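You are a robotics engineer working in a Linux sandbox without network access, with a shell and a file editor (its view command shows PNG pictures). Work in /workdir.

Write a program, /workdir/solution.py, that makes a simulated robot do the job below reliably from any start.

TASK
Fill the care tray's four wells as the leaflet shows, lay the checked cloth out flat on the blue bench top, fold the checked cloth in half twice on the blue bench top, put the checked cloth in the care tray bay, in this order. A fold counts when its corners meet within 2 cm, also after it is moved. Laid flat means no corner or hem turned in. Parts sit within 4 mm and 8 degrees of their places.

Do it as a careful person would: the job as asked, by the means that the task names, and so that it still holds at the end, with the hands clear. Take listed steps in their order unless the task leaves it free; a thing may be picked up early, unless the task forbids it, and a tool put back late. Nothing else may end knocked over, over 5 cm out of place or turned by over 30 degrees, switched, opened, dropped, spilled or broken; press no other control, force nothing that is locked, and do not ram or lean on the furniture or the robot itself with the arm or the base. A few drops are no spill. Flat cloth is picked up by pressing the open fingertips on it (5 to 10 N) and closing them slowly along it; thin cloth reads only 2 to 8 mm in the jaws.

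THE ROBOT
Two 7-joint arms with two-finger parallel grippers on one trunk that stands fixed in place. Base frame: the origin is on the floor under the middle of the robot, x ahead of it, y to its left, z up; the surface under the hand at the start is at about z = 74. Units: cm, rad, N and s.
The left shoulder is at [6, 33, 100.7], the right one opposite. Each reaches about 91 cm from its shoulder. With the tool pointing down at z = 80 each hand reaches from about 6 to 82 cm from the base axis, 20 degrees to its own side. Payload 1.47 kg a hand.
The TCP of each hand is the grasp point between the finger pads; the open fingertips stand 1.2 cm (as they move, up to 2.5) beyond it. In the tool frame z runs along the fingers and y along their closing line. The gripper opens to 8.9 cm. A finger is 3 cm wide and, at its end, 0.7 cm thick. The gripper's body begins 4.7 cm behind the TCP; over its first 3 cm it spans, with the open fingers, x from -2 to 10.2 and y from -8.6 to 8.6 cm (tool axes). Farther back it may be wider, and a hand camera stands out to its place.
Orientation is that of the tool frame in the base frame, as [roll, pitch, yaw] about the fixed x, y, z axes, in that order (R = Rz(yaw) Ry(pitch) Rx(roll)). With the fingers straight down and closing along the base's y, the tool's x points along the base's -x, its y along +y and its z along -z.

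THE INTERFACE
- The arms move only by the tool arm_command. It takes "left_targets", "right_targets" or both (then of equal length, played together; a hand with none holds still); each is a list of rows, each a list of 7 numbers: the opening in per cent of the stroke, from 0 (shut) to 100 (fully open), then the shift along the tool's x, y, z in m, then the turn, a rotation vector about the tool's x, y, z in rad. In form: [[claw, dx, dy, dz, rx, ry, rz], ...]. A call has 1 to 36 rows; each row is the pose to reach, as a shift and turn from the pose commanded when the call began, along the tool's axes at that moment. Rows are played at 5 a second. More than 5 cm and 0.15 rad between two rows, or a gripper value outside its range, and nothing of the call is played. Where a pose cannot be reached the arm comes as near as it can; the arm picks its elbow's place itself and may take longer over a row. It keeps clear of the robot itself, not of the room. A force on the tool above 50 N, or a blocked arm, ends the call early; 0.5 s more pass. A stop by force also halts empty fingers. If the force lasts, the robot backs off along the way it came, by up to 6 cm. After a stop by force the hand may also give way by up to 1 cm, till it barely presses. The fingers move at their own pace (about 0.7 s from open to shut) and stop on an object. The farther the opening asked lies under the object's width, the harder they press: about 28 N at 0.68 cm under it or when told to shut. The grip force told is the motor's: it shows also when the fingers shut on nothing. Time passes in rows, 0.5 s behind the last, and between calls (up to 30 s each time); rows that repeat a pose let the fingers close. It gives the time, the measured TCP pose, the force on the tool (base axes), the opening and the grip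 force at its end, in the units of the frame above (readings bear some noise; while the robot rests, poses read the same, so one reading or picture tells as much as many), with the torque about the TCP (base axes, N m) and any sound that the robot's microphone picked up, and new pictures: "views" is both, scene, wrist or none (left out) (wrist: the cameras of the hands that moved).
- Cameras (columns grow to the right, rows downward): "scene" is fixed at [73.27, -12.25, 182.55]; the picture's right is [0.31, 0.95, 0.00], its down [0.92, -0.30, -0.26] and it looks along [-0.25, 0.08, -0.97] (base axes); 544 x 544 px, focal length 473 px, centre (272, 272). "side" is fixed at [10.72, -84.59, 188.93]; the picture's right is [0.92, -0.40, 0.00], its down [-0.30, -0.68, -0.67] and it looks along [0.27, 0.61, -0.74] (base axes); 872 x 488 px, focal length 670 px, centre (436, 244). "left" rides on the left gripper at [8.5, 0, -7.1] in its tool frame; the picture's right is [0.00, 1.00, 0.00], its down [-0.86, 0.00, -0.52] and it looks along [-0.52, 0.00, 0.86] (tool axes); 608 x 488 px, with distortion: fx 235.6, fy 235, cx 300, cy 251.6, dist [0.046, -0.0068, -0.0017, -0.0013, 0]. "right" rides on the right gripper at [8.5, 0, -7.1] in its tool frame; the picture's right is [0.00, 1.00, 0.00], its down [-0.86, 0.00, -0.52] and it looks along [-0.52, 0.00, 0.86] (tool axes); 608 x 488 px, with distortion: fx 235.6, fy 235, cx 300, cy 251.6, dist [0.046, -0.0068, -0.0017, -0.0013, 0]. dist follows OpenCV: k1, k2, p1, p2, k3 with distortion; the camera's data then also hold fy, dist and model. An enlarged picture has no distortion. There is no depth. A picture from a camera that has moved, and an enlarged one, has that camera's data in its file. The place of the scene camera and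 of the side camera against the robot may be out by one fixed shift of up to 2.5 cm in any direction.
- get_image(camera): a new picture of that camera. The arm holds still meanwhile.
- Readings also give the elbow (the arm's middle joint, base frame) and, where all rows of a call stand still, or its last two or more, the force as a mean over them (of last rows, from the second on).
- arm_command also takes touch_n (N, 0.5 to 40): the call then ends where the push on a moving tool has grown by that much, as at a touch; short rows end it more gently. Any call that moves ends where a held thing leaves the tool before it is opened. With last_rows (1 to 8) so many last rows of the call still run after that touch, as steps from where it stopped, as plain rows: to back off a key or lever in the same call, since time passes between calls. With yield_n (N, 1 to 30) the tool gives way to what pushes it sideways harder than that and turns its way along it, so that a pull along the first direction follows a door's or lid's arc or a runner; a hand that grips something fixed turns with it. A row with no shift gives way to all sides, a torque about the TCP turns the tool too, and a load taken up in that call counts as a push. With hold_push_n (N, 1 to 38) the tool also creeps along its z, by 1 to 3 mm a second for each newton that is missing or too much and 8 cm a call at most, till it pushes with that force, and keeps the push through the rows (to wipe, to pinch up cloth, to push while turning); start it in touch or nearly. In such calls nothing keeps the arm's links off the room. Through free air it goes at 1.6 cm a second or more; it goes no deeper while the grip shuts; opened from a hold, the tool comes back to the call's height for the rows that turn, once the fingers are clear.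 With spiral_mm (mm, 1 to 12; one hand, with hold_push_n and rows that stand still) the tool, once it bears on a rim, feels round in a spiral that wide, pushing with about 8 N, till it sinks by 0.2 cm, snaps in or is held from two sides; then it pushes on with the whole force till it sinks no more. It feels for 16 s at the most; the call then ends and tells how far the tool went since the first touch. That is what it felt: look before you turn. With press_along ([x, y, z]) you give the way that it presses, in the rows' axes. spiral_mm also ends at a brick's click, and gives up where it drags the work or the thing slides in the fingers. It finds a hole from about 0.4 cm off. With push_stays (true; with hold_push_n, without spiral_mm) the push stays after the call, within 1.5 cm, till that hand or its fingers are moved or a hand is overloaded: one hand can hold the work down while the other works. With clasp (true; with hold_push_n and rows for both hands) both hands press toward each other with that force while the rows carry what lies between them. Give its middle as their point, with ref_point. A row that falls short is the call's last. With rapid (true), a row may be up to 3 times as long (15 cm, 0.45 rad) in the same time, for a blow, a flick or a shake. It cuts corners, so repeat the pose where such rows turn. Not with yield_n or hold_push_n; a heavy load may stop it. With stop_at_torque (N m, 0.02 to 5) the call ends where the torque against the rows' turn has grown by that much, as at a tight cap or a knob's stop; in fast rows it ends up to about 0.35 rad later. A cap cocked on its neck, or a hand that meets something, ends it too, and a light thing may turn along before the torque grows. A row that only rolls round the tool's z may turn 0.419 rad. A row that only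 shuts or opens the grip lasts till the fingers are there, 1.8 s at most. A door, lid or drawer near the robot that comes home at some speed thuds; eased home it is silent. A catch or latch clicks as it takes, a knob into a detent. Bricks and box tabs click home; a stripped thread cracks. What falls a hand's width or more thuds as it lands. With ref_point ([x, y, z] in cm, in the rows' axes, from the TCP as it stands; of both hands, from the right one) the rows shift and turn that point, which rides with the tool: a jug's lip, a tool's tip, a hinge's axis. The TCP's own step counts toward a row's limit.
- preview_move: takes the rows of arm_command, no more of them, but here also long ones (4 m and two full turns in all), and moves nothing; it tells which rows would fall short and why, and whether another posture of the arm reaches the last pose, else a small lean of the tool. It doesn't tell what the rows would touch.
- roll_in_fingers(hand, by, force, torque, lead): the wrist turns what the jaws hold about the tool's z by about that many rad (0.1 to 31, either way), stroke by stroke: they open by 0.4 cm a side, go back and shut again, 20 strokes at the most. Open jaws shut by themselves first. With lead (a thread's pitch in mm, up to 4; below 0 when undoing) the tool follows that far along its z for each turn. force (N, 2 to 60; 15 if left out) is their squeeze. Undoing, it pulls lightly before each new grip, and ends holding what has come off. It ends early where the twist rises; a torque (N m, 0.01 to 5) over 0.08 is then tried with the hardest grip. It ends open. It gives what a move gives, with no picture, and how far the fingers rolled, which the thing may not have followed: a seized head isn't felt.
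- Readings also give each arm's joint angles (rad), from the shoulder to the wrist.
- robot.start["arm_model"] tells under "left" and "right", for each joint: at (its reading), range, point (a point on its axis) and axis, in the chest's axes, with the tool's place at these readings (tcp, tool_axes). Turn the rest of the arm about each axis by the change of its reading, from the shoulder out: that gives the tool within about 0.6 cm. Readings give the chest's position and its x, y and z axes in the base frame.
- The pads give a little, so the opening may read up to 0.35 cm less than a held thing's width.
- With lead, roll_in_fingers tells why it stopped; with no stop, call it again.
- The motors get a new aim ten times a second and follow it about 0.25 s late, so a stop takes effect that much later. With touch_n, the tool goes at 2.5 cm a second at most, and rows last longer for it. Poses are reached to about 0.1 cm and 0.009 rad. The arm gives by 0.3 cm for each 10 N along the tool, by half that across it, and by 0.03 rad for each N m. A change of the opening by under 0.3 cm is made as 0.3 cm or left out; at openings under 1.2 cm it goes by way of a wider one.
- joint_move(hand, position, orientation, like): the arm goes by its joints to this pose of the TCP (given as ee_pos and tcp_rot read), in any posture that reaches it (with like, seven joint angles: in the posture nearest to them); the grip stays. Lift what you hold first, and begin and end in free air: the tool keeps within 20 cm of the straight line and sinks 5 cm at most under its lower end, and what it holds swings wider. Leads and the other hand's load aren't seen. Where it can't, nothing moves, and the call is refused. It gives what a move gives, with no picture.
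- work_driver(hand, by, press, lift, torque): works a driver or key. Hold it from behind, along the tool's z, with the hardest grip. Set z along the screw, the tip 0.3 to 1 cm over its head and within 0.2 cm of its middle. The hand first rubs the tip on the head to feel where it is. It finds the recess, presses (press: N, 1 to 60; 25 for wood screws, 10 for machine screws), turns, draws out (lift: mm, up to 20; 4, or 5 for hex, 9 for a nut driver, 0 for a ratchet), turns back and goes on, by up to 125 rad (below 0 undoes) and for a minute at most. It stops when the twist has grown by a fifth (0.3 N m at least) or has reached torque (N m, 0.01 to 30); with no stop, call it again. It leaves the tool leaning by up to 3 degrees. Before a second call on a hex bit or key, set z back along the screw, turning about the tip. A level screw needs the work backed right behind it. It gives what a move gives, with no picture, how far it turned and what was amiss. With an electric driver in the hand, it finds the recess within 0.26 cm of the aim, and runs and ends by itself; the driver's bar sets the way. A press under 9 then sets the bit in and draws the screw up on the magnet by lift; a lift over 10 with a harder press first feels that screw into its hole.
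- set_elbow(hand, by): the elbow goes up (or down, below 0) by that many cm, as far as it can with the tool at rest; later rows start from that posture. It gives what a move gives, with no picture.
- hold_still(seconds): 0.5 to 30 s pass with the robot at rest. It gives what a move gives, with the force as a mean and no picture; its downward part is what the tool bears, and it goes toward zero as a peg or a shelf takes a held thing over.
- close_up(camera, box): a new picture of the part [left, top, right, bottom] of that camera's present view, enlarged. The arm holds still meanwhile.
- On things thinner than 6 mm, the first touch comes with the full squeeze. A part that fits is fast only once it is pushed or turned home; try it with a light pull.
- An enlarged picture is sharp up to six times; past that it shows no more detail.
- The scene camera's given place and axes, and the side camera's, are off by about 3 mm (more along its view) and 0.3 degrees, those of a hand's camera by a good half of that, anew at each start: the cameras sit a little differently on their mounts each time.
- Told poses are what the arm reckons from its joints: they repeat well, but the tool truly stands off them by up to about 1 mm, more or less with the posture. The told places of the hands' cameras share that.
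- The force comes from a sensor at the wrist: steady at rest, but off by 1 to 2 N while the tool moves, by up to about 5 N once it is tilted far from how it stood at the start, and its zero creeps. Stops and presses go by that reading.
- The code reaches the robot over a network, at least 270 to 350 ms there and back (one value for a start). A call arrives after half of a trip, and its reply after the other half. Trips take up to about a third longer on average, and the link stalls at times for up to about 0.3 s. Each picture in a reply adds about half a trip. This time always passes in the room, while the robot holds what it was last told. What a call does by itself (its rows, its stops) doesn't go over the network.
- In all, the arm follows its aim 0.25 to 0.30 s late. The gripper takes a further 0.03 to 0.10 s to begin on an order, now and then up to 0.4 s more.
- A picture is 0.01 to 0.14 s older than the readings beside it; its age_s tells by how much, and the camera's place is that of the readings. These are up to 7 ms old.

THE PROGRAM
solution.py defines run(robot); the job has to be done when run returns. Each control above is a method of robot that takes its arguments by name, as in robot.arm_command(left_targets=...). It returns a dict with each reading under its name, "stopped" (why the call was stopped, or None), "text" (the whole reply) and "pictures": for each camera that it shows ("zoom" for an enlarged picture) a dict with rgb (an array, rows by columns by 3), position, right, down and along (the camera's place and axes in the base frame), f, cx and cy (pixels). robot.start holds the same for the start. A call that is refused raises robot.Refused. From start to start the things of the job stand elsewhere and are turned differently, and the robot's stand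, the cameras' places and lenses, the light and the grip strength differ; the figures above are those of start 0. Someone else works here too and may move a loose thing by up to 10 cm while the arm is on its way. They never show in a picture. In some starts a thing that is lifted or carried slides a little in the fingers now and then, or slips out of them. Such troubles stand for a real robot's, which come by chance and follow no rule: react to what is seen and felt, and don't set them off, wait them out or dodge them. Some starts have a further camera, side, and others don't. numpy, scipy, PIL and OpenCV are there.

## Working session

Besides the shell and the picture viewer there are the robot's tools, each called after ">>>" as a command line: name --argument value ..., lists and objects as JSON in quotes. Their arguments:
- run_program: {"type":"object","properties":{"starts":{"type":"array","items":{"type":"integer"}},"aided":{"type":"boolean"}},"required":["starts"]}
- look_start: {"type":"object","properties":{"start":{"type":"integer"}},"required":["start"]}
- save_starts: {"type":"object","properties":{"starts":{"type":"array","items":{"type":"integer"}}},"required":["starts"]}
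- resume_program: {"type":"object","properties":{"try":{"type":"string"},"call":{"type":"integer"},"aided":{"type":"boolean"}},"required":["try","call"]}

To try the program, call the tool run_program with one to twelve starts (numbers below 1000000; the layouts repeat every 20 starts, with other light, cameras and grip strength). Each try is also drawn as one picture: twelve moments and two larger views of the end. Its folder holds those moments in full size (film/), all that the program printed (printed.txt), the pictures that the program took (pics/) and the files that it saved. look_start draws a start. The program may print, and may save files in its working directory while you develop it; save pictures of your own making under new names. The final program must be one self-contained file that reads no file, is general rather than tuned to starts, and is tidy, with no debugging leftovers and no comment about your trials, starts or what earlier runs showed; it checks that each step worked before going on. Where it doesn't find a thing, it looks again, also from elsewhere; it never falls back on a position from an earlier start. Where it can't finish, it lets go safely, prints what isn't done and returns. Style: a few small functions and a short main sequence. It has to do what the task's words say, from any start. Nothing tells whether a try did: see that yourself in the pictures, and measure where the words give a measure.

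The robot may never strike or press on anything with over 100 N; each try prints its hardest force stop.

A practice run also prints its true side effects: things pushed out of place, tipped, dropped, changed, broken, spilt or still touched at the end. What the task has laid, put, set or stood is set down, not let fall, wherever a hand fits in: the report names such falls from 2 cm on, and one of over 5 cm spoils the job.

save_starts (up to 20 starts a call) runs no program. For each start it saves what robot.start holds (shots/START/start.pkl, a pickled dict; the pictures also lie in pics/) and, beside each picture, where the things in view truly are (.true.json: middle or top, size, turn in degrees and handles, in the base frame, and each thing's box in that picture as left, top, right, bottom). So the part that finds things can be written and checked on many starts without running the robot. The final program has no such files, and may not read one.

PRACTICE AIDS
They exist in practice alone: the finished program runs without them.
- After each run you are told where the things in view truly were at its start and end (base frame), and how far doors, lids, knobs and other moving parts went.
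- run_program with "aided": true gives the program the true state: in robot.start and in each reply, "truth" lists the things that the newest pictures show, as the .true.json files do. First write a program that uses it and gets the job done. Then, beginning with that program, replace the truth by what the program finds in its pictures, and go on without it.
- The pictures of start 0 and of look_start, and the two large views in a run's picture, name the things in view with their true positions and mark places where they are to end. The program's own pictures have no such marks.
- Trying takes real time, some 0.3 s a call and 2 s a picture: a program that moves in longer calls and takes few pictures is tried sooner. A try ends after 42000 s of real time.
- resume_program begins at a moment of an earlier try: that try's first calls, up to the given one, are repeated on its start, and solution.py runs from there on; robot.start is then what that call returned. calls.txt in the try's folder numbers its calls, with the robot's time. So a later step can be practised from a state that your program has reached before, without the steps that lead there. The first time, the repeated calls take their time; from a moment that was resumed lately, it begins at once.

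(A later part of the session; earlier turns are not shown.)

```bash
cd /workdir && cat src/m5_cloth.py src/m7_fold.py
```

```text
# ---------------------------------------------------------------- seeing the cloth

CLOTH = 33.4         # the length of a hem
CHECK = CLOTH / 12   # from one red check to the next
FIRST_CHECK = 0.85   # from two of the hems to the first red check; from the other two it is half a period more
SCRAP = 0.05         # a patch under this share of the cloth is taken for something else
TRACE = 0.25         # between the points of an outline

# A place on a hem: the directions along the hem and into the cloth, the kinds (+1 or -1) of that hem and, at a
# corner, of the hem that runs inward, and how sure all this is.
Hold = namedtuple("Hold", "xy along inward kind side sure")


def cloth_mask(warm, green, light, glare, seen, on_tray, cell):
    """The cloth among the places seen. Its pale checks are told from worn paint by the edges round them."""
    seen = ndimage.binary_erosion(seen, iterations=3)
    unlike = warm - 0.15 * light - green
    bench = seen & (unlike < 0.08)
    if bench.any():
        unlike += np.where(glare, 4, 0.6) * np.maximum(light - np.percentile(light[bench], 97), 0) * (warm > 0.1)
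    unlike[on_tray] = np.minimum(unlike, 0.7 - warm - 2.5 * green + 0.28 * np.minimum(light, 0))[on_tray]
    checked = seen & (disc_mean(seen & (green < -0.17) & (light > -2.2), 2.7, cell) > 0.005)
    marks = np.zeros(seen.shape, np.int32)
    marks[ndimage.binary_erosion(~checked | (unlike < 0.08), border_value=1)] = 1
    marks[ndimage.binary_erosion(checked & (unlike > 0.33), iterations=2)] = 2
    tones = np.dstack([np.minimum(unlike, 0.45), 0.4 * light, 0 * light])
    cv2.watershed(np.clip(128 + 150 * tones, 0, 255).astype(np.uint8), marks)
    mask = largest(disc_mean(marks == 2, 0.3, cell) > 0.4)
    return ndimage.binary_fill_holes(disc_mean(disc_mean(mask, 1, cell) > 0.001, 1, cell) > 0.999)


class Cloth:
    """The cloth's outline and checks, as one picture shows them."""

    def __init__(self, view, places, tray, near_edge):
        height = 0.2 + BAY_FLOOR * (tray.distance(places) < 0)
        warm, green, light = (cv2.GaussianBlur(tint, (0, 0), 1) for tint in view.tints(places, height))
        colours = view.colours(places, height)
        seen = (colours.max(2) > 0) & (tray.distance(places, BLOCK, BLOCK_HALF) > 0) & (places[..., 0] > near_edge - 1.5)
        self.places, self.cell = places, cell_of(places)
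        self.red = (warm / 4 - green).astype(np.float32)
        mask = cloth_mask(warm, green, light, colours[..., 1] > 246, seen, tray.distance(places) < 1.5, self.cell)
        self.depth = ndimage.distance_transform_edt(mask) * self.cell
        self.share = mask.sum() * (self.cell / CLOTH) ** 2
        if self.share > SCRAP:
            self.centre = places[mask].mean(0)
            rim = max(cv2.findContours(mask.astype(np.uint8), cv2.RETR_EXTERNAL, cv2.CHAIN_APPROX_NONE)[0], key=len)
            rim = ndimage.gaussian_filter1d(places[rim[:, 0, 1], rim[:, 0, 0]], 2, axis=0, mode="wrap")
            run = np.r_[0, np.cumsum(np.linalg.norm(np.diff(rim, axis=0), axis=1))]
            self.outline = np.c_[tuple(np.interp(np.arange(0, run[-1], TRACE), run, values) for values in rim.T)]

    def inside(self, xy, depth):
        """The nearest place that lies so deep within the outline."""
        places = self.places[self.depth >= min(depth, self.depth.max())]
        return places[np.argmin(np.linalg.norm(places - xy, axis=1))]

    def stretch(self, index, start, end):
        """The outline from so many cm past one of its points to so many."""
        steps = np.round(np.linspace(start, end, round(abs(end - start) / TRACE) + 1) / TRACE).astype(int)
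        return self.outline.take(index + steps, axis=0, mode="wrap")

    def hem_match(self, origin, along, inward, depth):
        """Near +1 or -1 if the checks lie as they do beside a hem of that kind, else near 0."""
        ahead, deep = np.meshgrid(0.2 + np.arange(0, 2, 1 / 16) * CHECK, 0.2 + np.arange(0, depth, 1 / 16) * CHECK)
        cells = (origin + ahead[..., None] * along + deep[..., None] * inward - self.places[0, 0]) / self.cell
        red = cv2.remap(self.red, cells[..., ::-1].astype(np.float32), None, cv2.INTER_LINEAR)
        return float(np.mean(red * np.cos(2 * np.pi * (deep - FIRST_CHECK) / CHECK)) / (0.42 * red.std() + 0.002))

    def tips(self, span=3):
        """The outline's sharp points: their index and the angle there."""
        before, after = (np.roll(self.outline, round(way * span / TRACE), axis=0) - self.outline for way in (1, -1))
        angles = np.degrees(np.arctan2(cross(after, before), (after * before).sum(1))) % 360
        sharp = (angles == ndimage.minimum_filter1d(angles, round(span / TRACE), mode="wrap")) & (angles < 135)
        return [(index, angles[index]) for index in np.flatnonzero(sharp)]

    def corner(self, index):
        """The two holds at a sharp point of the outline, one for each of its hems."""
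        (a, first), (b, second) = (line_through(self.stretch(index, way * 0.75, way * 4)) for way in (1, -1))
        xy = self.outline[index]
        if cross(first, second) > 0.5:
            xy = a + first * cross(b - a, second) / cross(first, second)
        one, other = self.hem_match(xy, first, second, 2), self.hem_match(xy, second, first, 2)
        sure = min(abs(one), abs(other), 1) * ramp(abs(first @ second), 0.6, 0.25) * ramp(length(xy - self.outline[index]), 1.4, 0.7)
        return (Hold(xy, first, second, np.sign(one), np.sign(other), sure),
                Hold(xy, second, first, np.sign(other), np.sign(one), sure))

    def hem_end(self, index, way, kind):
        """Follows a hem from a corner. The farthest hold on it, and how far along that is."""
        found = None, 0
        for run in np.arange(4, CLOTH - 3):
            middle, along = line_through(self.stretch(index, way * (run - CHECK), way * (run + CHECK)))
            inward = turned(along, 90 * way)
            match = kind * self.hem_match(middle - CHECK * along, along, inward, 1)
            if match > 0.6:
                found = Hold(middle, -along, inward, kind, 0, min(match, 1)), run
            elif run > found[1] + 4:
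                break
        return found

    def oblong(self):
        """The corners of the four straight sides that fit the outline, and how far each is from the cloth."""
        box = cv2.boxPoints(cv2.minAreaRect(self.outline.astype(np.float32))).astype(float)
        sides = []
        for a, b in zip(box, np.roll(box, -1, axis=0)):
            share, off = (self.outline - a) @ (b - a) / length(b - a) ** 2, np.abs(cross(self.outline - a, unit(b - a)))
            near = (np.abs(share - 0.5) < 0.42) & (off < 2.5)
            sides.append(line_through(self.outline[near]) if near.sum() > 20 else (a, unit(b - a)))
        corners = np.array([a + u * cross(b - a, v) / cross(u, v) for (a, u), (b, v) in zip(sides[-1:] + sides, sides)])
        return corners, np.linalg.norm(self.outline[:, None] - corners, axis=2).min(0)

    def lies_folded(self, times):
        """Whether the outline is that of the cloth lying flat, or folded in half so many times."""
        corners, gaps = self.oblong()
        opposite = np.linalg.norm(corners - np.roll(corners, 1, axis=0), axis=1).reshape(2, 2)
        excess = opposite[:, np.argsort(opposite.sum(0))] - CLOTH / np.array([(1, 1), (2, 1), (2, 2)][times])
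        if times == 0:
            return self.share > 0.97 and excess.min() > -1.1 and excess.mean(0).min() > -0.6 and gaps.max() < 0.9
        return self.share * 2 ** times > 0.92 and -1.3 < excess.min() and excess.max() < 1.2 and gaps.max() < 1.8


def cross(a, b):
    return a[..., 0] * b[..., 1] - a[..., 1] * b[..., 0]


def line_through(points):
    """The middle of some points, and the direction in which they run."""
    middle = points.mean(0)
    along = np.linalg.svd(points - middle)[2][0]
    return middle, along * np.sign(along @ (points[-1] - points[0]) + 1e-9)


# ---------------------------------------------------------------- folding the cloth and putting it away

def middle_lines(cloth):
    """The two lines that halve an oblong cloth, each by its ends, the shorter one first."""
    corners = cloth.oblong()[0]
    middles = (corners + np.roll(corners, 1, axis=0)) / 2
    return sorted((middles[::2], middles[1::2]), key=lambda ends: length(ends[0] - ends[1]))


def first_fold_plans(things, cloth):
    """The first fold is laid aslant, to leave both arms room at the short line of the second."""
    for (a, b), turn in product(middle_lines(cloth), (90, -90)):
        along = unit(b - a)
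        pinches = (Pinch(xy, angle_of(along) + turn, 45) for xy in (a + 2 * along, b - 2 * along))
        yield from pair_plans(things, *pinches, FIRST_FOLD, (60, -60, 53, -53))


def second_fold_plans(things, cloth, crease_side):
    """The second fold is taken at the first one's crease first, and laid with its own crease toward the robot."""
    crease, hems = sorted(middle_lines(cloth)[0], key=lambda xy: -xy @ heading(crease_side))
    along = unit(hems - crease)
    for facing in angle_of(along) + np.array([90, -90]):
        pinches = Pinch(crease + 1.8 * along, facing, 59), Pinch(hems - 1.9 * along, facing, 45)
        yield from (plan for plan in pair_plans(things, *pinches, SECOND_FOLD, SQUARE_ON[:3]) if heading(plan.direction)[0] < 0)


def stow(rig, things, cloth):
    """Takes the folded cloth by the middle of its crease and lays it in the bay. True if it was set down there."""
    park(rig, "left")
    crease, opposite = min((ends[::way] for ends in middle_lines(cloth) for way in (1, -1)), key=lambda ends: ends[0, 0])
    outward = unit(crease - opposite)
    yaw, held = angle_of(outward) - 90, crease - 3 * outward
    grasp = spot(crease - outward, 0.9, yaw, 45, -5 * outward)
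    survey(rig, things)
    rig.move({"right": [grasp + [0, 0, 15, 0, 0, 0, 0]]})
    if not pinch_up(rig, {"right": grasp}, 0.3, -outward):
        let_go(rig, ["right"])
        return False
    lift = [spot(held, 4, yaw, 0), spot(held - 7 * outward, 15, yaw, 0), spot(held - 7 * outward, 32, yaw, 0)]
    course = [spot(things.tray.place(BAY + (-0.6, ahead)), BAY_FLOOR + height, things.tray.turn, 0,
                   -lead * heading(things.tray.turn + 90))
              for ahead, height, lead in ((-16, 32, 0), (-16, 19, 0), (-8, 13.5, 0), (4, 2.5, 15), (6.5, 1.3, 20))]
    done = (rig.move({"right": lift + course[:2]}, step=2.5, rest=3) and holding(rig, ["right"])
            and rig.move({"right": course[2:]}, step=2))
    if DEBUG: info(rig, ['right'], 'stow'); cc(rig)
    if not done and holding(rig, ["right"]):
        rise(rig, "right", 32)
        rig.move({"right": lift[::-1]}, step=2)
    let_go(rig, ["right"], 30)
    survey(rig, things)
    return done


def put_cloth_away(rig, things):
    """Looks at the cloth and does the next thing that it needs, till it lies folded in the bay.

    A fold is made by lifting the cloth by its middle line, so that its halves hang together, and laying it down."""
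    spreader, expected, creases, stowed = Spreader(), np.array([52., 35]), [], False
    for _ in range(ROUNDS):
        cloth = look_at_cloth(rig, things, expected)
        times = next((times for times in range(len(creases) + 1) if cloth.lies_folded(times)), None)
        if times == 2 and stowed and things.tray.distance(cloth.outline, BAY, BAY_HALF).max() < 0.3:
            return
        stowed, plan = False, None
        if times == 0:
            plan = first_possible(rig, first_fold_plans(things, cloth))
        elif times == 1:
            plan = first_possible(rig, second_fold_plans(things, cloth, creases[0]))
        if plan:
            done, expected = relay(rig, plan)
            creases = creases[:times] + [plan.direction] * done
            if DEBUG: say('FOLD%d' % (times + 1) + ('' if done else ' FAILED'), plan.direction); folded(rig, plan)
        elif times == 2 and things.free_bench(cloth.outline).min() > -1:
            stowed = stow(rig, things, cloth)
            if DEBUG: say('STOW', stowed)
            expected = things.tray.place(BAY) if stowed else cloth.centre
        else:
            if DEBUG and times is not None: say('NOFOLD', times)
            spreader = Spreader() if creases else spreader
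            expected, creases = spreader.step(rig, things, cloth), []
    raise Trouble("the cloth does not lie folded in the bay")


# ---------------------------------------------------------------- the job

def fill_tray(rig, things):
    for part in PARTS:
        if part not in things.placed:
            fill_well(rig, things, part)


def run(robot):
    rig, things = Rig(robot), Things()
    try:
        park(rig, "left")
        survey(rig, things)
        calibrate(rig, things)
        fill_tray(rig, things)
        if DEBUG: say('filled', _n[0], rig.now['t'])
        put_cloth_away(rig, things)
        things.placed = set(seated(rig, things, PARTS))
        if DEBUG: say('SEATED', len(things.placed))
        fill_tray(rig, things)
        print("Done: the wells are filled and the folded cloth lies in the bay.")
    except Trouble as trouble:
        print("Not done:", trouble)
        if DEBUG: say('TROUBLE', trouble)
    for hand in HANDS:
        park(rig, hand)
```

```bash
cd /workdir && cat src/m6_spread.py
```

```text
# ---------------------------------------------------------------- lifting and laying the cloth

PARKED = {"left": spot((30, 52), 25, 40, 45), "right": spot((38, -42), 25, -15, 45)}

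# Where a hand pinches, which way from there is to lead when the cloth is laid, and the jaws' opening.
Pinch = namedtuple("Pinch", "xy facing opening")

# A hand's way leads over the cloth, onto it, up, over to the laying's course, out to the full width and along it.
Plan = namedtuple("Plan", "merit ways middle direction laying")
OVER, ONTO, UP, HIGH, ACROSS, TAUT, READY = range(7)

# A manner of laying held cloth down. The course is that of the fingertips: how far ahead of the laid cloth's
# middle, how high, and how far the wrist leads. The cover is the bench that it takes: how far ahead and to each side.
# The jaws hold at least so much of it, and let it go by opening to so many per cent.
Laying = namedtuple("Laying", "course cover thickness release")
BY_TIP = Laying(((-23, 47, 0), (-23, 45, 0), (22, 3, 0), (24, 0.6, 0)), ((-26, 8), (0, 17), (27, 3)), 0.08, 45)
SPREADING = ((-23.5, 36, 0), (-23.5, 32, 0), (-10.5, 24, 0), (10.5, 4, 0), (13.5, 3, 0), (13.5, 0.4, 0))
BY_EDGE = Laying(SPREADING, ((-17, 15), (0, 22), (17, 17)), 0.08, 45)
BY_HEM = Laying(SPREADING, ((-22, 17), (0, 20), (17, 17)), 0.08, 45)
FOLDING = ((-15, 20, 0), (-15, 17, 0), (-7, 12.5, 10), (4, 2.3, 25), (7, 1.3, 25))
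FIRST_FOLD = Laying(FOLDING, ((-11, 17), (9, 17)), 0.08, 30)
SECOND_FOLD = Laying(FOLDING, ((-13, 10), (9, 10)), 0.36, 30)


def park(rig, hand):
    if length(rig.at(hand)[:3] - PARKED[hand][:3]) > 3:
        rise(rig, hand, 18)
        rig.swing(hand, PARKED[hand]) or rig.move({hand: [PARKED[hand]]})


def look_at_cloth(rig, things, expected):
    """The cloth as seen from over its middle. The search begins where it is expected."""
    for centre in (expected, *np.array([(52., 35), (55, 5), things.tray.centre, (35, 25), (70, 25), (50, 55)])):
        for _ in range(3):
            hand, other = HANDS[::-1] if length(centre - SHOULDER["right"][:2]) < 78 else HANDS
            park(rig, other)
            rise(rig, hand, 18)
            outward = bearing(hand, centre)
            rig.swing(hand, vantage(centre - 9 * heading(outward), 35, outward, 100, 31))
            view = snapshot(rig, hand, centre, 32)
            things.note_bench(view, centre)
            cloth = Cloth(view, grid(centre, 32, 0.1), things.tray, things.near_edge)
            if cloth.share <= SCRAP:
                break
            if length(cloth.centre - centre) < 7:
                if DEBUG: show(rig, cloth, things)
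                return cloth
            centre = cloth.centre
    raise Trouble("the cloth is not to be seen")


def winding(hand, way):
    """How far the wrist winds up along a way whose yaws run on without a jump."""
    turns = np.array([s[3] - bearing(hand, s) for s in way])
    return np.abs(turns - turns[0] + wrap(turns[0])).max()


def best_way_round(things, hand, way, liking):
    """The half turn, if any, that gives a hand the most room at its way's first spot and keeps its wrist from its stop."""
    def merit(turn):
        turned_way = way + [0, 0, 0, turn, 0, 0, 0]
        room = things.room(hand_points(reaching(hand, turned_way[0])))
        return min(room - 1, 0, (160 - winding(hand, turned_way)) / 4) - liking * turn / 180 - winding(hand, turned_way) / 1000

    turn = max((0, 180), key=merit)
    return turn, merit(turn)


def home_of(things):
    """The middle of the part of the bench where both hands work best."""
    return np.array([max(48, things.near_edge + 20), max(things.tray.centre[1] + 42, 4)])


def best_middle(things, laying, courses, direction):
    """Where to lay the cloth for the most room and reach to spare, and a merit for that place."""
    home = home_of(things)
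    middles = grid(home, 18, 1.5).reshape(-1, 2)
    cover = turned([(ahead, way * side) for ahead, side in laying.cover for way in (-1, 1)], direction)
    margins = [things.free_bench(middles[:, None] + cover).min(1) - 1]
    for hand, course in courses.items():
        for s in [*course[1:], *np.linspace(course[-3], course[-1], 4)[1:3]]:
            leaning = s.copy()
            leaning[5:] += (15 if s[2] < 5 else 30) * heading(bearing(hand, s[:2] + home))
            margins.append(0.6 * reach_left(hand, leaning, middles))
            if s[2] < 25:
                margins.append(things.room(hand_points(s) + np.c_[middles, np.zeros(len(middles))][:, None]) - 1)
    upright = np.min([reach_left(hand, course[-1], middles) for hand, course in courses.items()], axis=0)
    merits = np.minimum(np.min(margins, axis=0), 1.5) + 0.25 * np.minimum(upright, 1) - 0.05 * np.linalg.norm(middles - home, axis=1)
    return middles[np.argmax(merits)], merits.max()


def can_pinch(things, hand, s):
    return (reach_left(hand, s)[0] > 0 and things.room(hand_points(s)) > 0
            and s[0] > things.near_edge + 1.5 and s[1] < things.left_edge - 1.5)


def hands_clear(ways):
    """Whether two hands keep clear of each other at each spot of their ways."""
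    return len(ways) == 1 or all(spatial.distance.cdist(hand_points(a), hand_points(b)).min() > 1.2
                                 for a, b in zip(*ways.values()))


def plans(things, pinches, laying, facing, directions, merit=0, width=None):
    """Plans to pinch the cloth and lay it with its facing side toward each of some directions."""
    centre = np.mean([pinch.xy for pinch in pinches.values()], axis=0)
    span = np.ptp([pinch.xy @ heading(facing + 90) for pinch in pinches.values()])
    width = span if width is None else width
    height = min(laying.course[0][1], 20 if span else np.inf)
    for rank, direction in enumerate(directions):
        ways, worth = {}, merit - 0.15 * rank
        for hand, (xy, own, opening) in pinches.items():
            side = np.sign(round((xy - centre) @ heading(facing + 90)))
            yaw, aside = facing + 90 * side, side * max(14 - span / 2, 0) * heading(facing + 90)
            way = [spot(xy + aside, 16, yaw + wrap(own - facing), opening), spot(xy, 0.5, yaw + wrap(own - facing), opening),
                   spot(xy, 4, yaw + wrap(own - facing), 0), spot(xy, height, yaw, 0)]
            for apart, (ahead, high, lead) in [(min(span, width), laying.course[0])] + [(width, p) for p in laying.course]:
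                way.append(spot(home_of(things) + turned((ahead, side * apart / 2), direction), high,
                                yaw + wrap(direction - facing), 0, -lead * heading(direction)))
            way = np.array(way)
            turn, ease = best_way_round(things, hand, way[ONTO:], 0.4 * abs(side) + 9 * (0 < span < 24))
            way[:, 3] += turn
            way[ONTO] = reaching(hand, way[ONTO], level=True)
            way[ACROSS:, :2] -= home_of(things)
            ways[hand], worth = way, worth + ease - 0.1 * length(way[ONTO, 5:])
        middle, room = best_middle(things, laying, {hand: way[TAUT:] for hand, way in ways.items()}, direction)
        for way in ways.values():
            way[ACROSS:, :2] += middle
        if room > -4 and hands_clear(ways) and all(
                can_pinch(things, hand, way[ONTO]) and winding(hand, way) < 170 for hand, way in ways.items()):
            yield Plan(worth + room, ways, middle, direction, laying)


def pair_plans(things, a, b, laying, slants, merit=0, width=None):
    """Plans for two pinches, with either hand at the first. They lay the cloth at each of some slants
    from the course that has the hands side by side."""
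    for hands in (HANDS, HANDS[::-1]):
        pinches = dict(zip(hands, (a, b)))
        pair = angle_of(pinches["left"].xy - pinches["right"].xy)
        awkward = abs(wrap(pair - 90 - np.mean([bearing(hand, pinch.xy) for hand, pinch in pinches.items()])))
        across = 1 if wrap(pair - angle_of(heading(a.facing) + heading(b.facing))) > 0 else -1
        if awkward < 105:
            yield from plans(things, pinches, laying, pair - 90 * across,
                             90 - 90 * across + np.array(slants), merit - (awkward / 80) ** 2, width)


def first_possible(rig, choices):
    """The best of some plans that the arms can follow, with an idle hand out of the way, or None."""
    for plan in sorted(choices, key=lambda plan: -plan.merit)[:8]:
        for hand in set(HANDS) - set(plan.ways):
            park(rig, hand)
        if rig.can_move(plan.ways):
            if DEBUG: print('  plan merit %.1f' % plan.merit, plan.middle.round(), plan.direction, {h: np.round(w[[1, 4, -1]][:, [0, 1, 3]]).tolist() for h, w in plan.ways.items()})
            return plan
    return None


def holding(rig, hands, thickness=0.08):
    return all(rig.opening(hand) > thickness for hand in hands)


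def pinch_up(rig, spots, thickness, pinned=(0, 0)):
    """Presses the open fingertips on the cloth and closes them along it. True if each hand then holds enough.

    The finger that lies toward pinned stays where it is, and the other one comes to it."""
    if not rig.move({hand: [s + [0, 0, 3, 0, 0, 0, 0]] for hand, s in spots.items()}):
        return False
    rig.move({hand: [s] for hand, s in spots.items()}, step=0.5, touch_n=5)
    paths = {}
    for hand, s in spots.items():
        paths[hand] = [spot(s[:2] + np.array(pinned) * (s[4] - grip) * STROKE / 200, rig.at(hand)[2], s[3], grip, s[5:])
                       for grip in [s[4]] * 5 + list(np.arange(s[4] - 7, 14, -7)) + [0] * 4]
    rig.play(paths, hold_push_n=6)
    rig.move({hand: [rig.shifted(hand, up=0.3)] for hand in spots}, rest=2)
    if DEBUG: info(rig, spots, 'pinch')
    return holding(rig, spots, thickness)


def let_go(rig, hands, opening=45):
    rig.move({hand: [rig.shifted(hand, grip=opening)] for hand in hands}, rest=1)
    rig.move({hand: [rig.shifted(hand, -8 * rig.pose(hand)[1][:2, 2], 8)] for hand in hands}, step=2)


def put_down(rig, ways):
    """Lays whatever still hangs from the hands on the bench, along the rest of their ways if they can."""
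    if any(holding(rig, [hand]) for hand in ways):
        stage = READY if rig.at(next(iter(ways)))[2] > 15 else -2
        if not any(rig.move({hand: way[first:] for hand, way in ways.items()}, step=2) for first in (stage, -2)):
            for hand in ways:
                rig.move({hand: [rig.shifted(hand, up=1.5 - rig.at(hand)[2])]}, step=0.5, touch_n=5)
    let_go(rig, ways)


def pinch_in_turn(rig, spots, thickness):
    """Pinches a doubled cloth at its crease and raises a ridge, on which the other hand gets both layers too."""
    rig.move({hand: [s + [0, 0, 4, 0, 0, 0, 0]] for hand, s in spots.items()})
    for hand, s in spots.items():
        if not (pinch_up(rig, {hand: s}, thickness) and rig.move({hand: [rig.shifted(hand, up=1.5)]}, rest=1)):
            return False
    return True


def relay(rig, plan):
    """Pinches the cloth, lifts it and lays it down. Returns whether all went as planned, and where it now is."""
    ways = plan.ways

    def follow(first, last, **options):
        return rig.move({hand: way[first:last] for hand, way in ways.items()}, **options) and holding(rig, ways)

    follow(OVER, ONTO)
    take = pinch_in_turn if plan.laying is SECOND_FOLD else pinch_up
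    if not take(rig, {hand: way[ONTO] for hand, way in ways.items()}, plan.laying.thickness):
        let_go(rig, ways)
        return False, np.mean([way[ONTO, :2] for way in ways.values()], axis=0)
    done = follow(UP, TAUT, step=2.5)
    if done and all(length(way[TAUT] - way[ACROSS]) > 0.2 for way in ways.values()):
        if not follow(TAUT, READY, step=0.4, touch_n=4):
            for hand, way in ways.items():
                way[TAUT:, :2] += rig.at(hand)[:2] - way[TAUT, :2] + 0.7 * unit(way[ACROSS, :2] - way[TAUT, :2])
    done = done and follow(READY, READY + 1, step=3, rest=3)
    if DEBUG: cc(rig, 'hang'); info(rig, ways)
    done = done and follow(READY + 1, None, step=2)
    if done:
        let_go(rig, ways, plan.laying.release)
    else:
        put_down(rig, ways)
    return done, plan.middle


# ---------------------------------------------------------------- spreading the cloth

SQUARE_ON = (0, 15, -15, 30, -30)


def hem_pinch(hold, side_inset=1.7):
    return Pinch(hold.xy + 3.2 * hold.inward + side_inset * abs(hold.side) * hold.along, angle_of(-hold.inward), 45)


def hem_holds(cloth):
    """Pairs of holds on one hem, with their merit and the length of hem between them."""
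    corners = [(index, cloth.corner(index)) for index, _ in cloth.tips()]
    corners = [(index, holds) for index, holds in corners if holds[0].sure > 0.55]
    for a, b in combinations([hold for _, holds in corners for hold in holds], 2):
        join = unit(b.xy - a.xy)
        fit = min(a.along @ join, -b.along @ join)
        if a.kind == b.kind and a.side != b.side and fit > 0 and 20 < length(b.xy - a.xy) < CLOTH + 1.5:
            same_face = cross(a.along, a.inward) * cross(b.along, b.inward) < 0
            yield 1 + a.sure + b.sure + fit - 2 * (not same_face), a, b, CLOTH - 0.2
    for index, holds in corners:
        for way, hold in zip((1, -1), holds):
            end, run = cloth.hem_end(index, way, hold.kind)
            if end and length(end.xy - hold.xy) > 17:
                yield hold.sure + run / CLOTH, hold, end, run


def hem_plans(things, cloth):
    """Plans to lift the cloth by one hem. Where corners may lie on each other, a deeper pinch takes the upper one."""
    for merit, a, b, run in sorted(hem_holds(cloth), key=lambda pair: -pair[0]):
        inset = 5 if b.side and cloth.share < 0.58 else 1.7
        yield pair_plans(things, hem_pinch(a, inset), hem_pinch(b, inset), BY_HEM, SQUARE_ON, merit,
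                         run - inset * (1 + abs(b.side)))


def edge_plans(things, cloth):
    """Plans to lift the cloth by the ends of a long side of its outline, so that all other folds fall open."""
    hull = cv2.approxPolyDP(cv2.convexHull(cloth.outline.astype(np.float32)), 2, True)[:, 0]
    for a, b in zip(hull, np.roll(hull, 1, axis=0)):
        ends = [cloth.inside(end, 2.5) for end in (a, b)]
        span, outward = length(ends[0] - ends[1]), angle_of(ends[0] - ends[1]) + 90
        outward += 180 * (heading(outward) @ (a + b - 2 * cloth.centre) < 0)
        if 16 < span < 40:
            yield from pair_plans(things, *(Pinch(end, outward, 45) for end in ends), BY_EDGE, SQUARE_ON[:3],
                                  -abs(span - 27) / 5, min(span + 10, 38))


def tip_pinches(cloth):
    """Places to lift the cloth by one hand, the best first: true corners, other sharp points, its middle."""
    pinches = [(-9, Pinch(cloth.inside(cloth.centre, 4), facing, 50)) for facing in (0, 90)]
    for index, angle in cloth.tips():
        xy, sure = cloth.outline[index], cloth.corner(index)[0].sure
        inward = unit(cloth.stretch(index, -4, 4).mean(0) - xy)
        pinches.append((2 * ramp(sure, 0.5, 0.9) - angle / 100 - 0.02 * xy[0], Pinch(xy + 3.3 * inward, angle_of(-inward), 50)))
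    return [pinch for _, pinch in sorted(pinches, key=lambda pair: -pair[0])]


def tip_plans(things, cloth):
    for pinch in tip_pinches(cloth):
        yield chain(*(plans(things, {hand: pinch}, BY_TIP, pinch.facing, (90, 70, 110, 270, 250, 290)) for hand in HANDS))


def wipe(rig, things, a, b, distance=6):
    """Presses on two corners and draws the cloth their way, which pulls the pleats at its other end flat."""
    pinches = dict(zip(HANDS, sorted((hem_pinch(a), hem_pinch(b)), key=lambda pinch: -pinch.xy[1])))
    pair = angle_of(pinches["left"].xy - pinches["right"].xy)
    outward = -unit(a.inward + b.inward)
    starts = {hand: spot(p.xy + 0.5 * outward, 0.4, pair + 90 - 90 * SIDE[hand], 45) for hand, p in pinches.items()}
    for hand, s in starts.items():
        s[3] += best_way_round(things, hand, np.array([s + np.r_[distance * outward, 0, 0, 0, 0, 0], s]), 0.4)[0]
    if rig.move({hand: [s + [0, 0, 14, 0, 0, 0, 0], s] for hand, s in starts.items()}):
        pulls = {hand: np.r_[distance * outward + 0.5 * SIDE[hand] * heading(pair), 0, 0, 0, 0, 0] for hand in starts}
        rig.play({hand: [reaching(hand, s + share * pulls[hand]) for share in (0, 0, 0, 0.15, 0.3, 0.5, 0.7, 0.85, 1, 1)]
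                  for hand, s in starts.items()}, hold_push_n=4)
        if DEBUG: info(rig, starts, 'wipe')
    rig.move({hand: [rig.shifted(hand, up=8)] for hand in starts}, step=3)
    return distance * outward


class Spreader:
    """Opens the cloth out step by step, and remembers what the last steps did."""

    def __init__(self):
        self.laid_toward, self.missed = None, []
        self.widest, self.stuck = 0, 0

    def is_new(self, plan):
        return not any(all(length(way[ONTO, :2] - xy) < 3 for way, xy in zip(plan.ways.values(), places))
                       for places in self.missed if len(places) == len(plan.ways))

    def step(self, rig, things, cloth):
        """Wipes or relays the cloth once, and returns where it then is."""
        laid_toward, self.laid_toward = self.laid_toward, None
        for _, a, b, _ in hem_holds(cloth) if laid_toward is not None and cloth.share > 0.86 else ():
            if b.side and a.inward @ heading(laid_toward) > 0.8:
                if DEBUG: say('WIPE')
                return cloth.centre + wipe(rig, things, a, b)
        if not self.missed:
            self.stuck = 0 if cloth.share > self.widest + 0.04 else self.stuck + 1
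            self.widest = max(self.widest, cloth.share)
        by_two = chain(hem_plans(things, cloth), [edge_plans(things, cloth)]) if self.stuck < 3 else ()
        for choices in chain(by_two, tip_plans(things, cloth)):
            plan = first_possible(rig, filter(self.is_new, choices))
            if plan:
                done, xy = relay(rig, plan)
                if DEBUG: say(('TIP' if len(plan.ways) == 1 else 'HEM' if plan.laying is BY_HEM else 'EDGE') + ('' if done else ' FAILED'), plan.direction)
                self.widest *= plan.laying is not BY_TIP
                self.laid_toward = plan.direction if done and plan.laying is not BY_TIP else None
                self.missed = [] if done else self.missed[-2:] + [[way[ONTO, :2] for way in plan.ways.values()]]
                return xy
        raise Trouble("the cloth lies where it cannot be picked up")
```

```bash
cd /workdir && cat dev/dbg.py dev/xh.py dev/x5.py dev/x6.py dev/r.py mk.sh dev/lg.sh dev/look1.py dev/looks.py dev/t_plan.py dev/t_all.py dev/hist.py; nproc; ls runs | tail -20
```

```text
# ---- debugging helpers (not part of the final program)
import builtins
def print(*a):
    with open('log.txt','a') as f: builtins.print(*a,file=f)
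def say(*a):
    print(*a); builtins.print(*a,end='; ')
def err(rig,part,well):
    try:
        t=tr(rig,part.name); print('  TRUE',part.name,np.round(np.array(t['centre'][:2])-well,2),'foot',t['foot_top_z'][0],'tilt',t['tilt'],'t',rig.now['t'])
    except Exception as e: pass
_call=Rig.call
_n=[0]
def _dbg_call(self,control,**a):
    _n[0]+=1; r=_call(self,control,**a)
    if r.get('truth'): self.truth=r['truth']
    if r.get('stopped'): print('   STOP call %d t=%s'%(_n[0],r.get('t')),r['stopped'][:90])
    sh=[k+': '+str(v)[:110] for k,v in r.items() if 'short' in k]
    if sh and control!='preview_move': print('   SHORT',sh)
    return r
Rig.call=_dbg_call
def tr(rig,name='checked cloth'):
    return [t for t in getattr(rig,'truth',None) or rig.robot.start['truth'] if t['name']==name][0]
def cc(rig,tag=''):
    if 'truth' not in rig.robot.start: return
    c=tr(rig); print('  ',tag,'t',rig.now['t'],'corners',c['own_corners'],'open',c['lies_open'],'top',c['top_z']); return np.array(c['own_corners'])[:,:2]
def info(rig,hs=HANDS,tag=''):
    for h in hs: print('  ',tag,h,np.round(rig.at(h),1).tolist(),'F',rig.now[h+'_force'],'open',rig.opening(h),'ff',rig.now[h+'_finger_force'],'q',np.round(rig.now[h+'_joint angles'],1).tolist())
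def fz(rig,hs=HANDS):
    for h in hs: rig.call('close_up',camera=h,box=[200,190,400,340])
def top(rig,h,xy):
    a=bearing(h,xy)
    if not rig.move({h:[spot(np.array(xy)-10.3*heading(a),30.4,a,100,31*heading(a))]}): print('top short')
    return rig.call('close_up',camera=h,box=[130,30,470,310])['pictures']['zoom']
def mism(k):
    d=lambda i,j: length(k[i,:2]-k[j,:2])
    return min((max(d(0,1),d(2,3)),max(d(0,3),d(1,2)))), max(d(i,j) for i in range(4) for j in range(i))
def show(rig,cloth,things):
    import pickle
    try: t=tr(rig); k=np.array(t['own_corners']); op=t['lies_open']
    except Exception: k=np.zeros((4,3)); op=None
    c,g=cloth.oblong(); m=mism(k)
    print('LOOK call',_n[0],'t',rig.now['t'],'area %.1f'%(100*cloth.share),'true',op,k.tolist(),'sides',np.linalg.norm(c-np.roll(c,1,0),axis=1).round(1),'gaps',g.round(1),'mism %.1f %.1f'%m)
    builtins.print('%d: %.0f%%'%(_n[0],100*cloth.share)+(' (%.1f)'%(m[1] if m[1]<5 else m[0]) if 0<m[0]<5 else ''),end=' ')
    _looks.append(dict(call=_n[0],true=k,pic=_last[0],centre=cloth.centre,op=op,tray=tuple(things.tray))); pickle.dump(_looks,open('looks.pkl','wb'))
_looks=[]; _last=[None]
_snap=snapshot
def snapshot(*a,**k):
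    _last[0]=v=_snap(*a,**k); _last[0]=dict(v.__dict__,rgb=v.rgb.astype('u1')); return v

def folded(rig,plan):
    if 'truth' not in rig.robot.start: return
    k=np.array(tr(rig)['own_corners']); print('  FOLDED ahead/side/z',np.c_[turned(k[:,:2]-plan.middle,-plan.direction),k[:,2]-74].round(1).tolist())
ROUNDS=10
def K(rig): return np.array(tr(rig)["own_corners"])
np.set_printoptions(linewidth=200,suppress=True); _s=say
def say(*a): _s(*[np.round(x,1).tolist() if hasattr(x,"tolist") else x for x in a])
def peek(rig,h,box=(170,170,430,370)): rig.call('close_up',camera=h,box=list(box))
def begin(robot):
    import pickle
    rig=Rig(robot); T=Things()
    robot.start['pictures']={h:dict(cx=300,cy=251.6,f=235.6,rgb=np.zeros((488,608,3))) for h in HANDS}
    if 'arm_model' not in robot.start: robot.start['arm_model']=ARM
    t=[t for t in robot.start['truth'] if t['name']=='blue bench top'][0]; b=np.array(t.get('top',t.get('centre'))[:2])
    T.tray=Tray(b+(-16.4,-33),0); T.near_edge=b[0]-34; T.left_edge=b[1]+62; T.leaflet=(b[0]+12.5,b[1]-9); T.note_placed(PARTS)
    return rig,T
ARM={'left': {'at': [0.69551, -0.24819, -0.24295, 2.03872, -0.06091, 1.34425, -2.66826], 'range': [[-3.05433, 3.05433], [-2.02458, 2.05949], [-3.05433, 3.05433], [-0.05236, 3.15905], [-3.05433, 3.05433], [-1.65806, 3.10669], [-3.05433, 3.05433]], 'point': [[6.0, 33.0, 0.0], [6.0, 33.0, 0.0], [0.47, 37.61, 28.4], [5.07, 35.42, 29.65], [36.54, 19.83, 29.51], [36.54, 19.83, 29.51], [43.31, 16.36, 19.81]], 'axis': [[0.0, 0.0, -1.0], [0.6408, 0.7677, 0.0], [0.1886, -0.1574, -0.9694], [0.443, 0.8946, -0.0591], [-0.8673, 0.4443, 0.2244], [0.456, 0.89, 0.0002], [-0.0002, -0.0001, 1.0]], 'slides': [False, False, False, False, False, False, False], 'tcp': [43.31, 16.36, 4.83], 'tool_axes': [[-1.0, 0.0001,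 -0.0002], [0.0001, 1.0, 0.0001], [0.0002, 0.0001, -1.0]]}, 'right': {'at': [1.44443, -0.39863, -0.86272, 2.06106, -0.30683, 1.35734, -2.45201], 'range': [[-3.05433, 3.05433], [-2.02458, 2.05949], [-3.05433, 3.05433], [-0.05236, 3.15905], [-3.05433, 3.05433], [-1.65806, 3.10669], [-3.05433, 3.05433]], 'point': [[6.0, -33.0, 0.0], [6.0, -33.0, 0.0], [4.57, -44.28, 27.0], [8.92, -41.66, 28.33], [37.45, -21.19, 28.31], [37.45, -21.19, 28.31], [43.32, -16.35, 18.62]], 'axis': [[0.0, 0.0, 1.0], [-0.992, 0.126, 0.0], [-0.0489, -0.385, 0.9216], [-0.557, 0.7764, 0.2948], [0.7544, 0.6215, -0.2113], [-0.6359, 0.7718, -0.0005], [0.0007, 0.0, -1.0]], 'slides': [False, False, False, False, False, False, False], 'tcp': [43.33, -16.35, 3.64], 'tool_axes': [[-1.0, 0.0004, -0.0007], [0.0004, 1.0, 0.0], [0.0007, 0.0, -1.0]]}}
def stroke(rig, ways):
    """Brings the shut fingertips along their ways to the last spot but one, and draws them on under a light push."""
    if rig.move({hand: [way[0] + [0, 0, 12, 0, 0, 0, 0], way[0] + [0, 0, 2, 0, 0, 0, 0]] for hand, way in ways.items()}):
        rig.move({hand: way[:-1] for hand, way in ways.items()}, step=0.7)
        rig.play({hand: [reaching(hand, way[-2] + share * (way[-1] - way[-2])) for share in (0, 0, 0, 0.15, 0.3, 0.5, 0.7, 0.85, 1, 1)]
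                  for hand, way in ways.items()}, hold_push_n=4)
        if DEBUG: info(rig, ways, 'wipe')
    rig.move({hand: [rig.shifted(hand, up=8)] for hand in ways}, step=3)

def run(robot):
    rig=Rig(robot); h='right'; T=Things(); T.tray=Tray(np.array([46.6,-23.]),0); T.near_edge=29; T.leaflet=(75.5,1); T.left_edge=70
    k=K(rig); c=k[0,:2]+k[2,:2]-k[1,:2]; inw=unit(k[1,:2]-c); yaw=angle_of(-inw)
    def rel(tag):
        q=K(rig)[3]; t=rig.at(h); say(tag,np.r_[(q[:2]-c)@inw,cross(q[:2]-c,inw),q[2]-74],'hand',np.r_[(t[:2]-c)@inw,t[2]],rig.opening(h))
    S=lambda s,z,g: spot(c+s*inw,z,yaw,g)
    rig.move({h:[S(4.6,14,45)]})
    pinch_up(rig,{h:S(4.6,0.5,45)},0.08); rel('pinched')
    rig.move({h:[S(4.6,3,0),S(1.6,3,0),S(1.6,1.5,0),S(3.1,0.5,0)]},step=1,rest=1); rel('down')
    rig.move({h:[S(3.1,0.5,45),S(3.1,5,45)]},step=1,rest=1); rel('released'); peek(rig,h)
    stroke(rig,{h:[S(-1,2.4,0),S(1.6,0.4,0),S(2.6,0.4,0)]}); rel('stroked'); peek(rig,h)
    cl=look_at_cloth(rig,T,np.array([52.,12])); cs,g=cl.oblong(); say(g)
    near=sorted(cs,key=lambda p:p[0])[:2]; near=sorted(near,key=lambda p:-p[1]); al=unit(near[0]-near[1]); out=turned(al,90)
    W=lambda hh,p,a,b,z: spot(p-a*out-SIDE[hh]*b*al,z,angle_of(al)+90-90*SIDE[hh],0)
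    stroke(rig,{hh:[W(hh,p,3.5,3.5,0.7),W(hh,p,1.2,1.5,0.5),W(hh,p,-1,1,0.5)] for hh,p in zip(HANDS,near)}); rel('wiped')
    cl=look_at_cloth(rig,T,np.array([52.,12])); say(cl.oblong()[1],cl.lies_folded(0))
def run(robot):
    rig,T=begin(robot)
    k=K(rig); a=(k[0,:2]+k[3,:2])/2; b=(k[1,:2]+k[2,:2])/2; m=(a+b)/2; inw=heading(120); yaw=angle_of(-inw)
    rel=lambda: np.c_[turned(K(rig)[:,:2]-m,-120),K(rig)[:,2]-74]
    S={'right':spot(m+1.9*inw,0.5,yaw,59),'left':spot(m+14.9*inw,0.5,yaw+180,59)}
    rig.move({'right':[S['right']+[*(-7*inw),16,0,0,0,0],S['right']+[*(-4*inw),4,0,0,0,0]],'left':[S['left']+[*(7*inw),16,0,0,0,0],S['left']+[0,0,5,0,0,0,0]]})
    say(rel())
    pinch_up(rig,{'left':S['left']},0.3); say(rig.opening('left'))
    for z in (2,4,6,8):
        s=S['left'].copy(); s[2]=z; s[4]=0; rig.move({'left':[s]},step=1,rest=1); peek(rig,'right',(130,150,470,420)); say(z,rel())
ROUNDS=18
#!/bin/bash
cat "$@" > /workdir/solution.py
#!/bin/bash
# lg.sh run from-call to-call
awk -v a=$2 -v b=$3 '/^LOOK/{on=($3>=a && $3<b)} on' runs/$1/log.txt | grep -v "preview every" | sed 's/ q \[.*//; s/the commanded pose.*//; s/np.float64//g' | cut -c1-${4:-170}
import sys; sys.path.insert(0,'/workdir/dev')
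from t_cloth import *
def mk(d):
    v=View.__new__(View); v.__dict__.update(d); v.rgb=v.rgb.astype(np.float32); return v
def get(a):
    r,c=a.split(':'); r=r.replace('_','_start')
    return [l for l in pickle.load(open(f'/workdir/runs/{r}/looks.pkl','rb')) if l['call']==int(c)][0]
if __name__=='__main__':
    ims=[]; cols=int(sys.argv[1]); w=int(sys.argv[2])
    for a in sys.argv[3:]:
        l=get(a); ims.append(draw(mk(l['pic']),np.array(l['centre']),23,a,l['true'],l.get('tray',((0,-200),0))))
    sheet(ims,cols,w)
import sys; sys.path.insert(0,'/workdir/dev')
from t_cloth import *
def mk(d):
    v=View.__new__(View); v.__dict__.update(d); v.rgb=v.rgb.astype(np.float32); return v
ims=[]; cols=int(sys.argv[1]); w=int(sys.argv[2])
for r in sys.argv[3:]:
    L=pickle.load(open(f'/workdir/runs/{r}/looks.pkl','rb'))
    for l in L: ims.append(draw(mk(l['pic']),np.array(l['centre']),27,r[9:]+':%d'%l['call'],l['true'],l.get('tray',((0,-200),0))))
    while len(ims)%cols: ims.append(np.zeros((10,10,3),'u1'))
sheet(ims,cols,w)
import sys,time; sys.path.insert(0,'/workdir/dev')
from look1 import *
g=load('m0_head','m1_motion','m2_view','m3_find','m4_fill','m5_cloth','m6_spread','m7_fold'); globals().update(g)
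def setup(a):
    l=get(a); T=Things(); T.tray=Tray(np.array(l['tray'][0]),l['tray'][1]); b=T.tray.centre+(16.4,33)
    T.near_edge=b[0]-34; T.left_edge=b[1]+62; T.leaflet=(b[0]+12.5,b[1]-9); T.note_placed(PARTS)
    return T,Cloth(mk(l['pic']),grid(np.array(l['centre']),27,0.1),T.tray,T.near_edge)
def top(ch,n=2):
    return [(round(float(p.merit),1),p.middle.round().tolist(),int(p.direction),{h[0]:np.round(w[1,[0,1,3]]).tolist() for h,w in p.ways.items()}) for p in sorted(ch,key=lambda p:-p.merit)[:n]]
if __name__=='__main__':
  for a in sys.argv[1:]:
    T,c=setup(a); t=time.time(); print(a,round(c.share,2))
    if c.lies_folded(0): print(' F1',top(first_fold_plans(T,c)))
    elif c.lies_folded(1): print(' F2',top(second_fold_plans(T,c,240)))
    else:
        for ch in list(hem_plans(T,c))[:3]: print(' H',top(ch,1))
        print(' E',top(edge_plans(T,c),1)); print(' T',top(next(tip_plans(T,c)),1))
    print(' %.1fs'%(time.time()-t))
import sys,glob; sys.path.insert(0,'/workdir/dev')
from look1 import *
for r in sorted(sum((glob.glob(f'/workdir/runs/{a}*/looks.pkl') for a in sys.argv[1:]),[])):
    o=[]
    for l in pickle.load(open(r,'rb')):
        c=Cloth(mk(l['pic']),grid(np.array(l['centre']),27,0.1),Tray(np.array(l['tray'][0]),l['tray'][1]),l['tray'][0][0]-17.7)
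        o.append('%.0f'%(100*(c.share-l['op'])))
    print(r[14:25],' '.join(o))
import re,sys,glob,ast,numpy as np
def events(f):
    for l in open(f):
        m=re.match(r'LOOK call (\d+) t (\S+) area (\S+) true (\S+) (\[\[.*?\]\])',l)
        if m: yield 'LOOK',int(m[1]),float(m[3]),np.array(ast.literal_eval(m[5]))
        m=re.match(r'\s+(wipe|pinch) (left|right) (\[.*?\])',l)
        if m: yield m[1],np.array(ast.literal_eval(m[3]))
        m=re.match(r'(TIP|HEM|EDGE|WIPE|FOLD\d|STOW)(.*)',l)
        if m: yield 'OP',m[0]
if __name__=='__main__':
  for f in sorted(glob.glob('runs/0[34][59]_*/log.txt')):
    last=None; w=[]
    for e in events(f):
        if e[0]=='wipe': w.append(e[1][:2])
        if e[0]=='LOOK':
            for p in w:
                i=np.argmin(np.linalg.norm(e[3][:,:2]-p,axis=1))
                if last[i,2]>74.15 or e[3][i,2]>74.15: print(f[5:16],e[1],'wiped',last[i,2],'->',e[3][i,2])
            w=[]; last=e[3]
2
040_start8
041_start14
042_start14
043_start14
044_start14
045_start41
045_start42
045_start43
045_start45
045_start46
045_start47
045_start50
045_start51
045_start52
045_start53
045_start55
045_start56
046_start42
047_start42
048_start41
```

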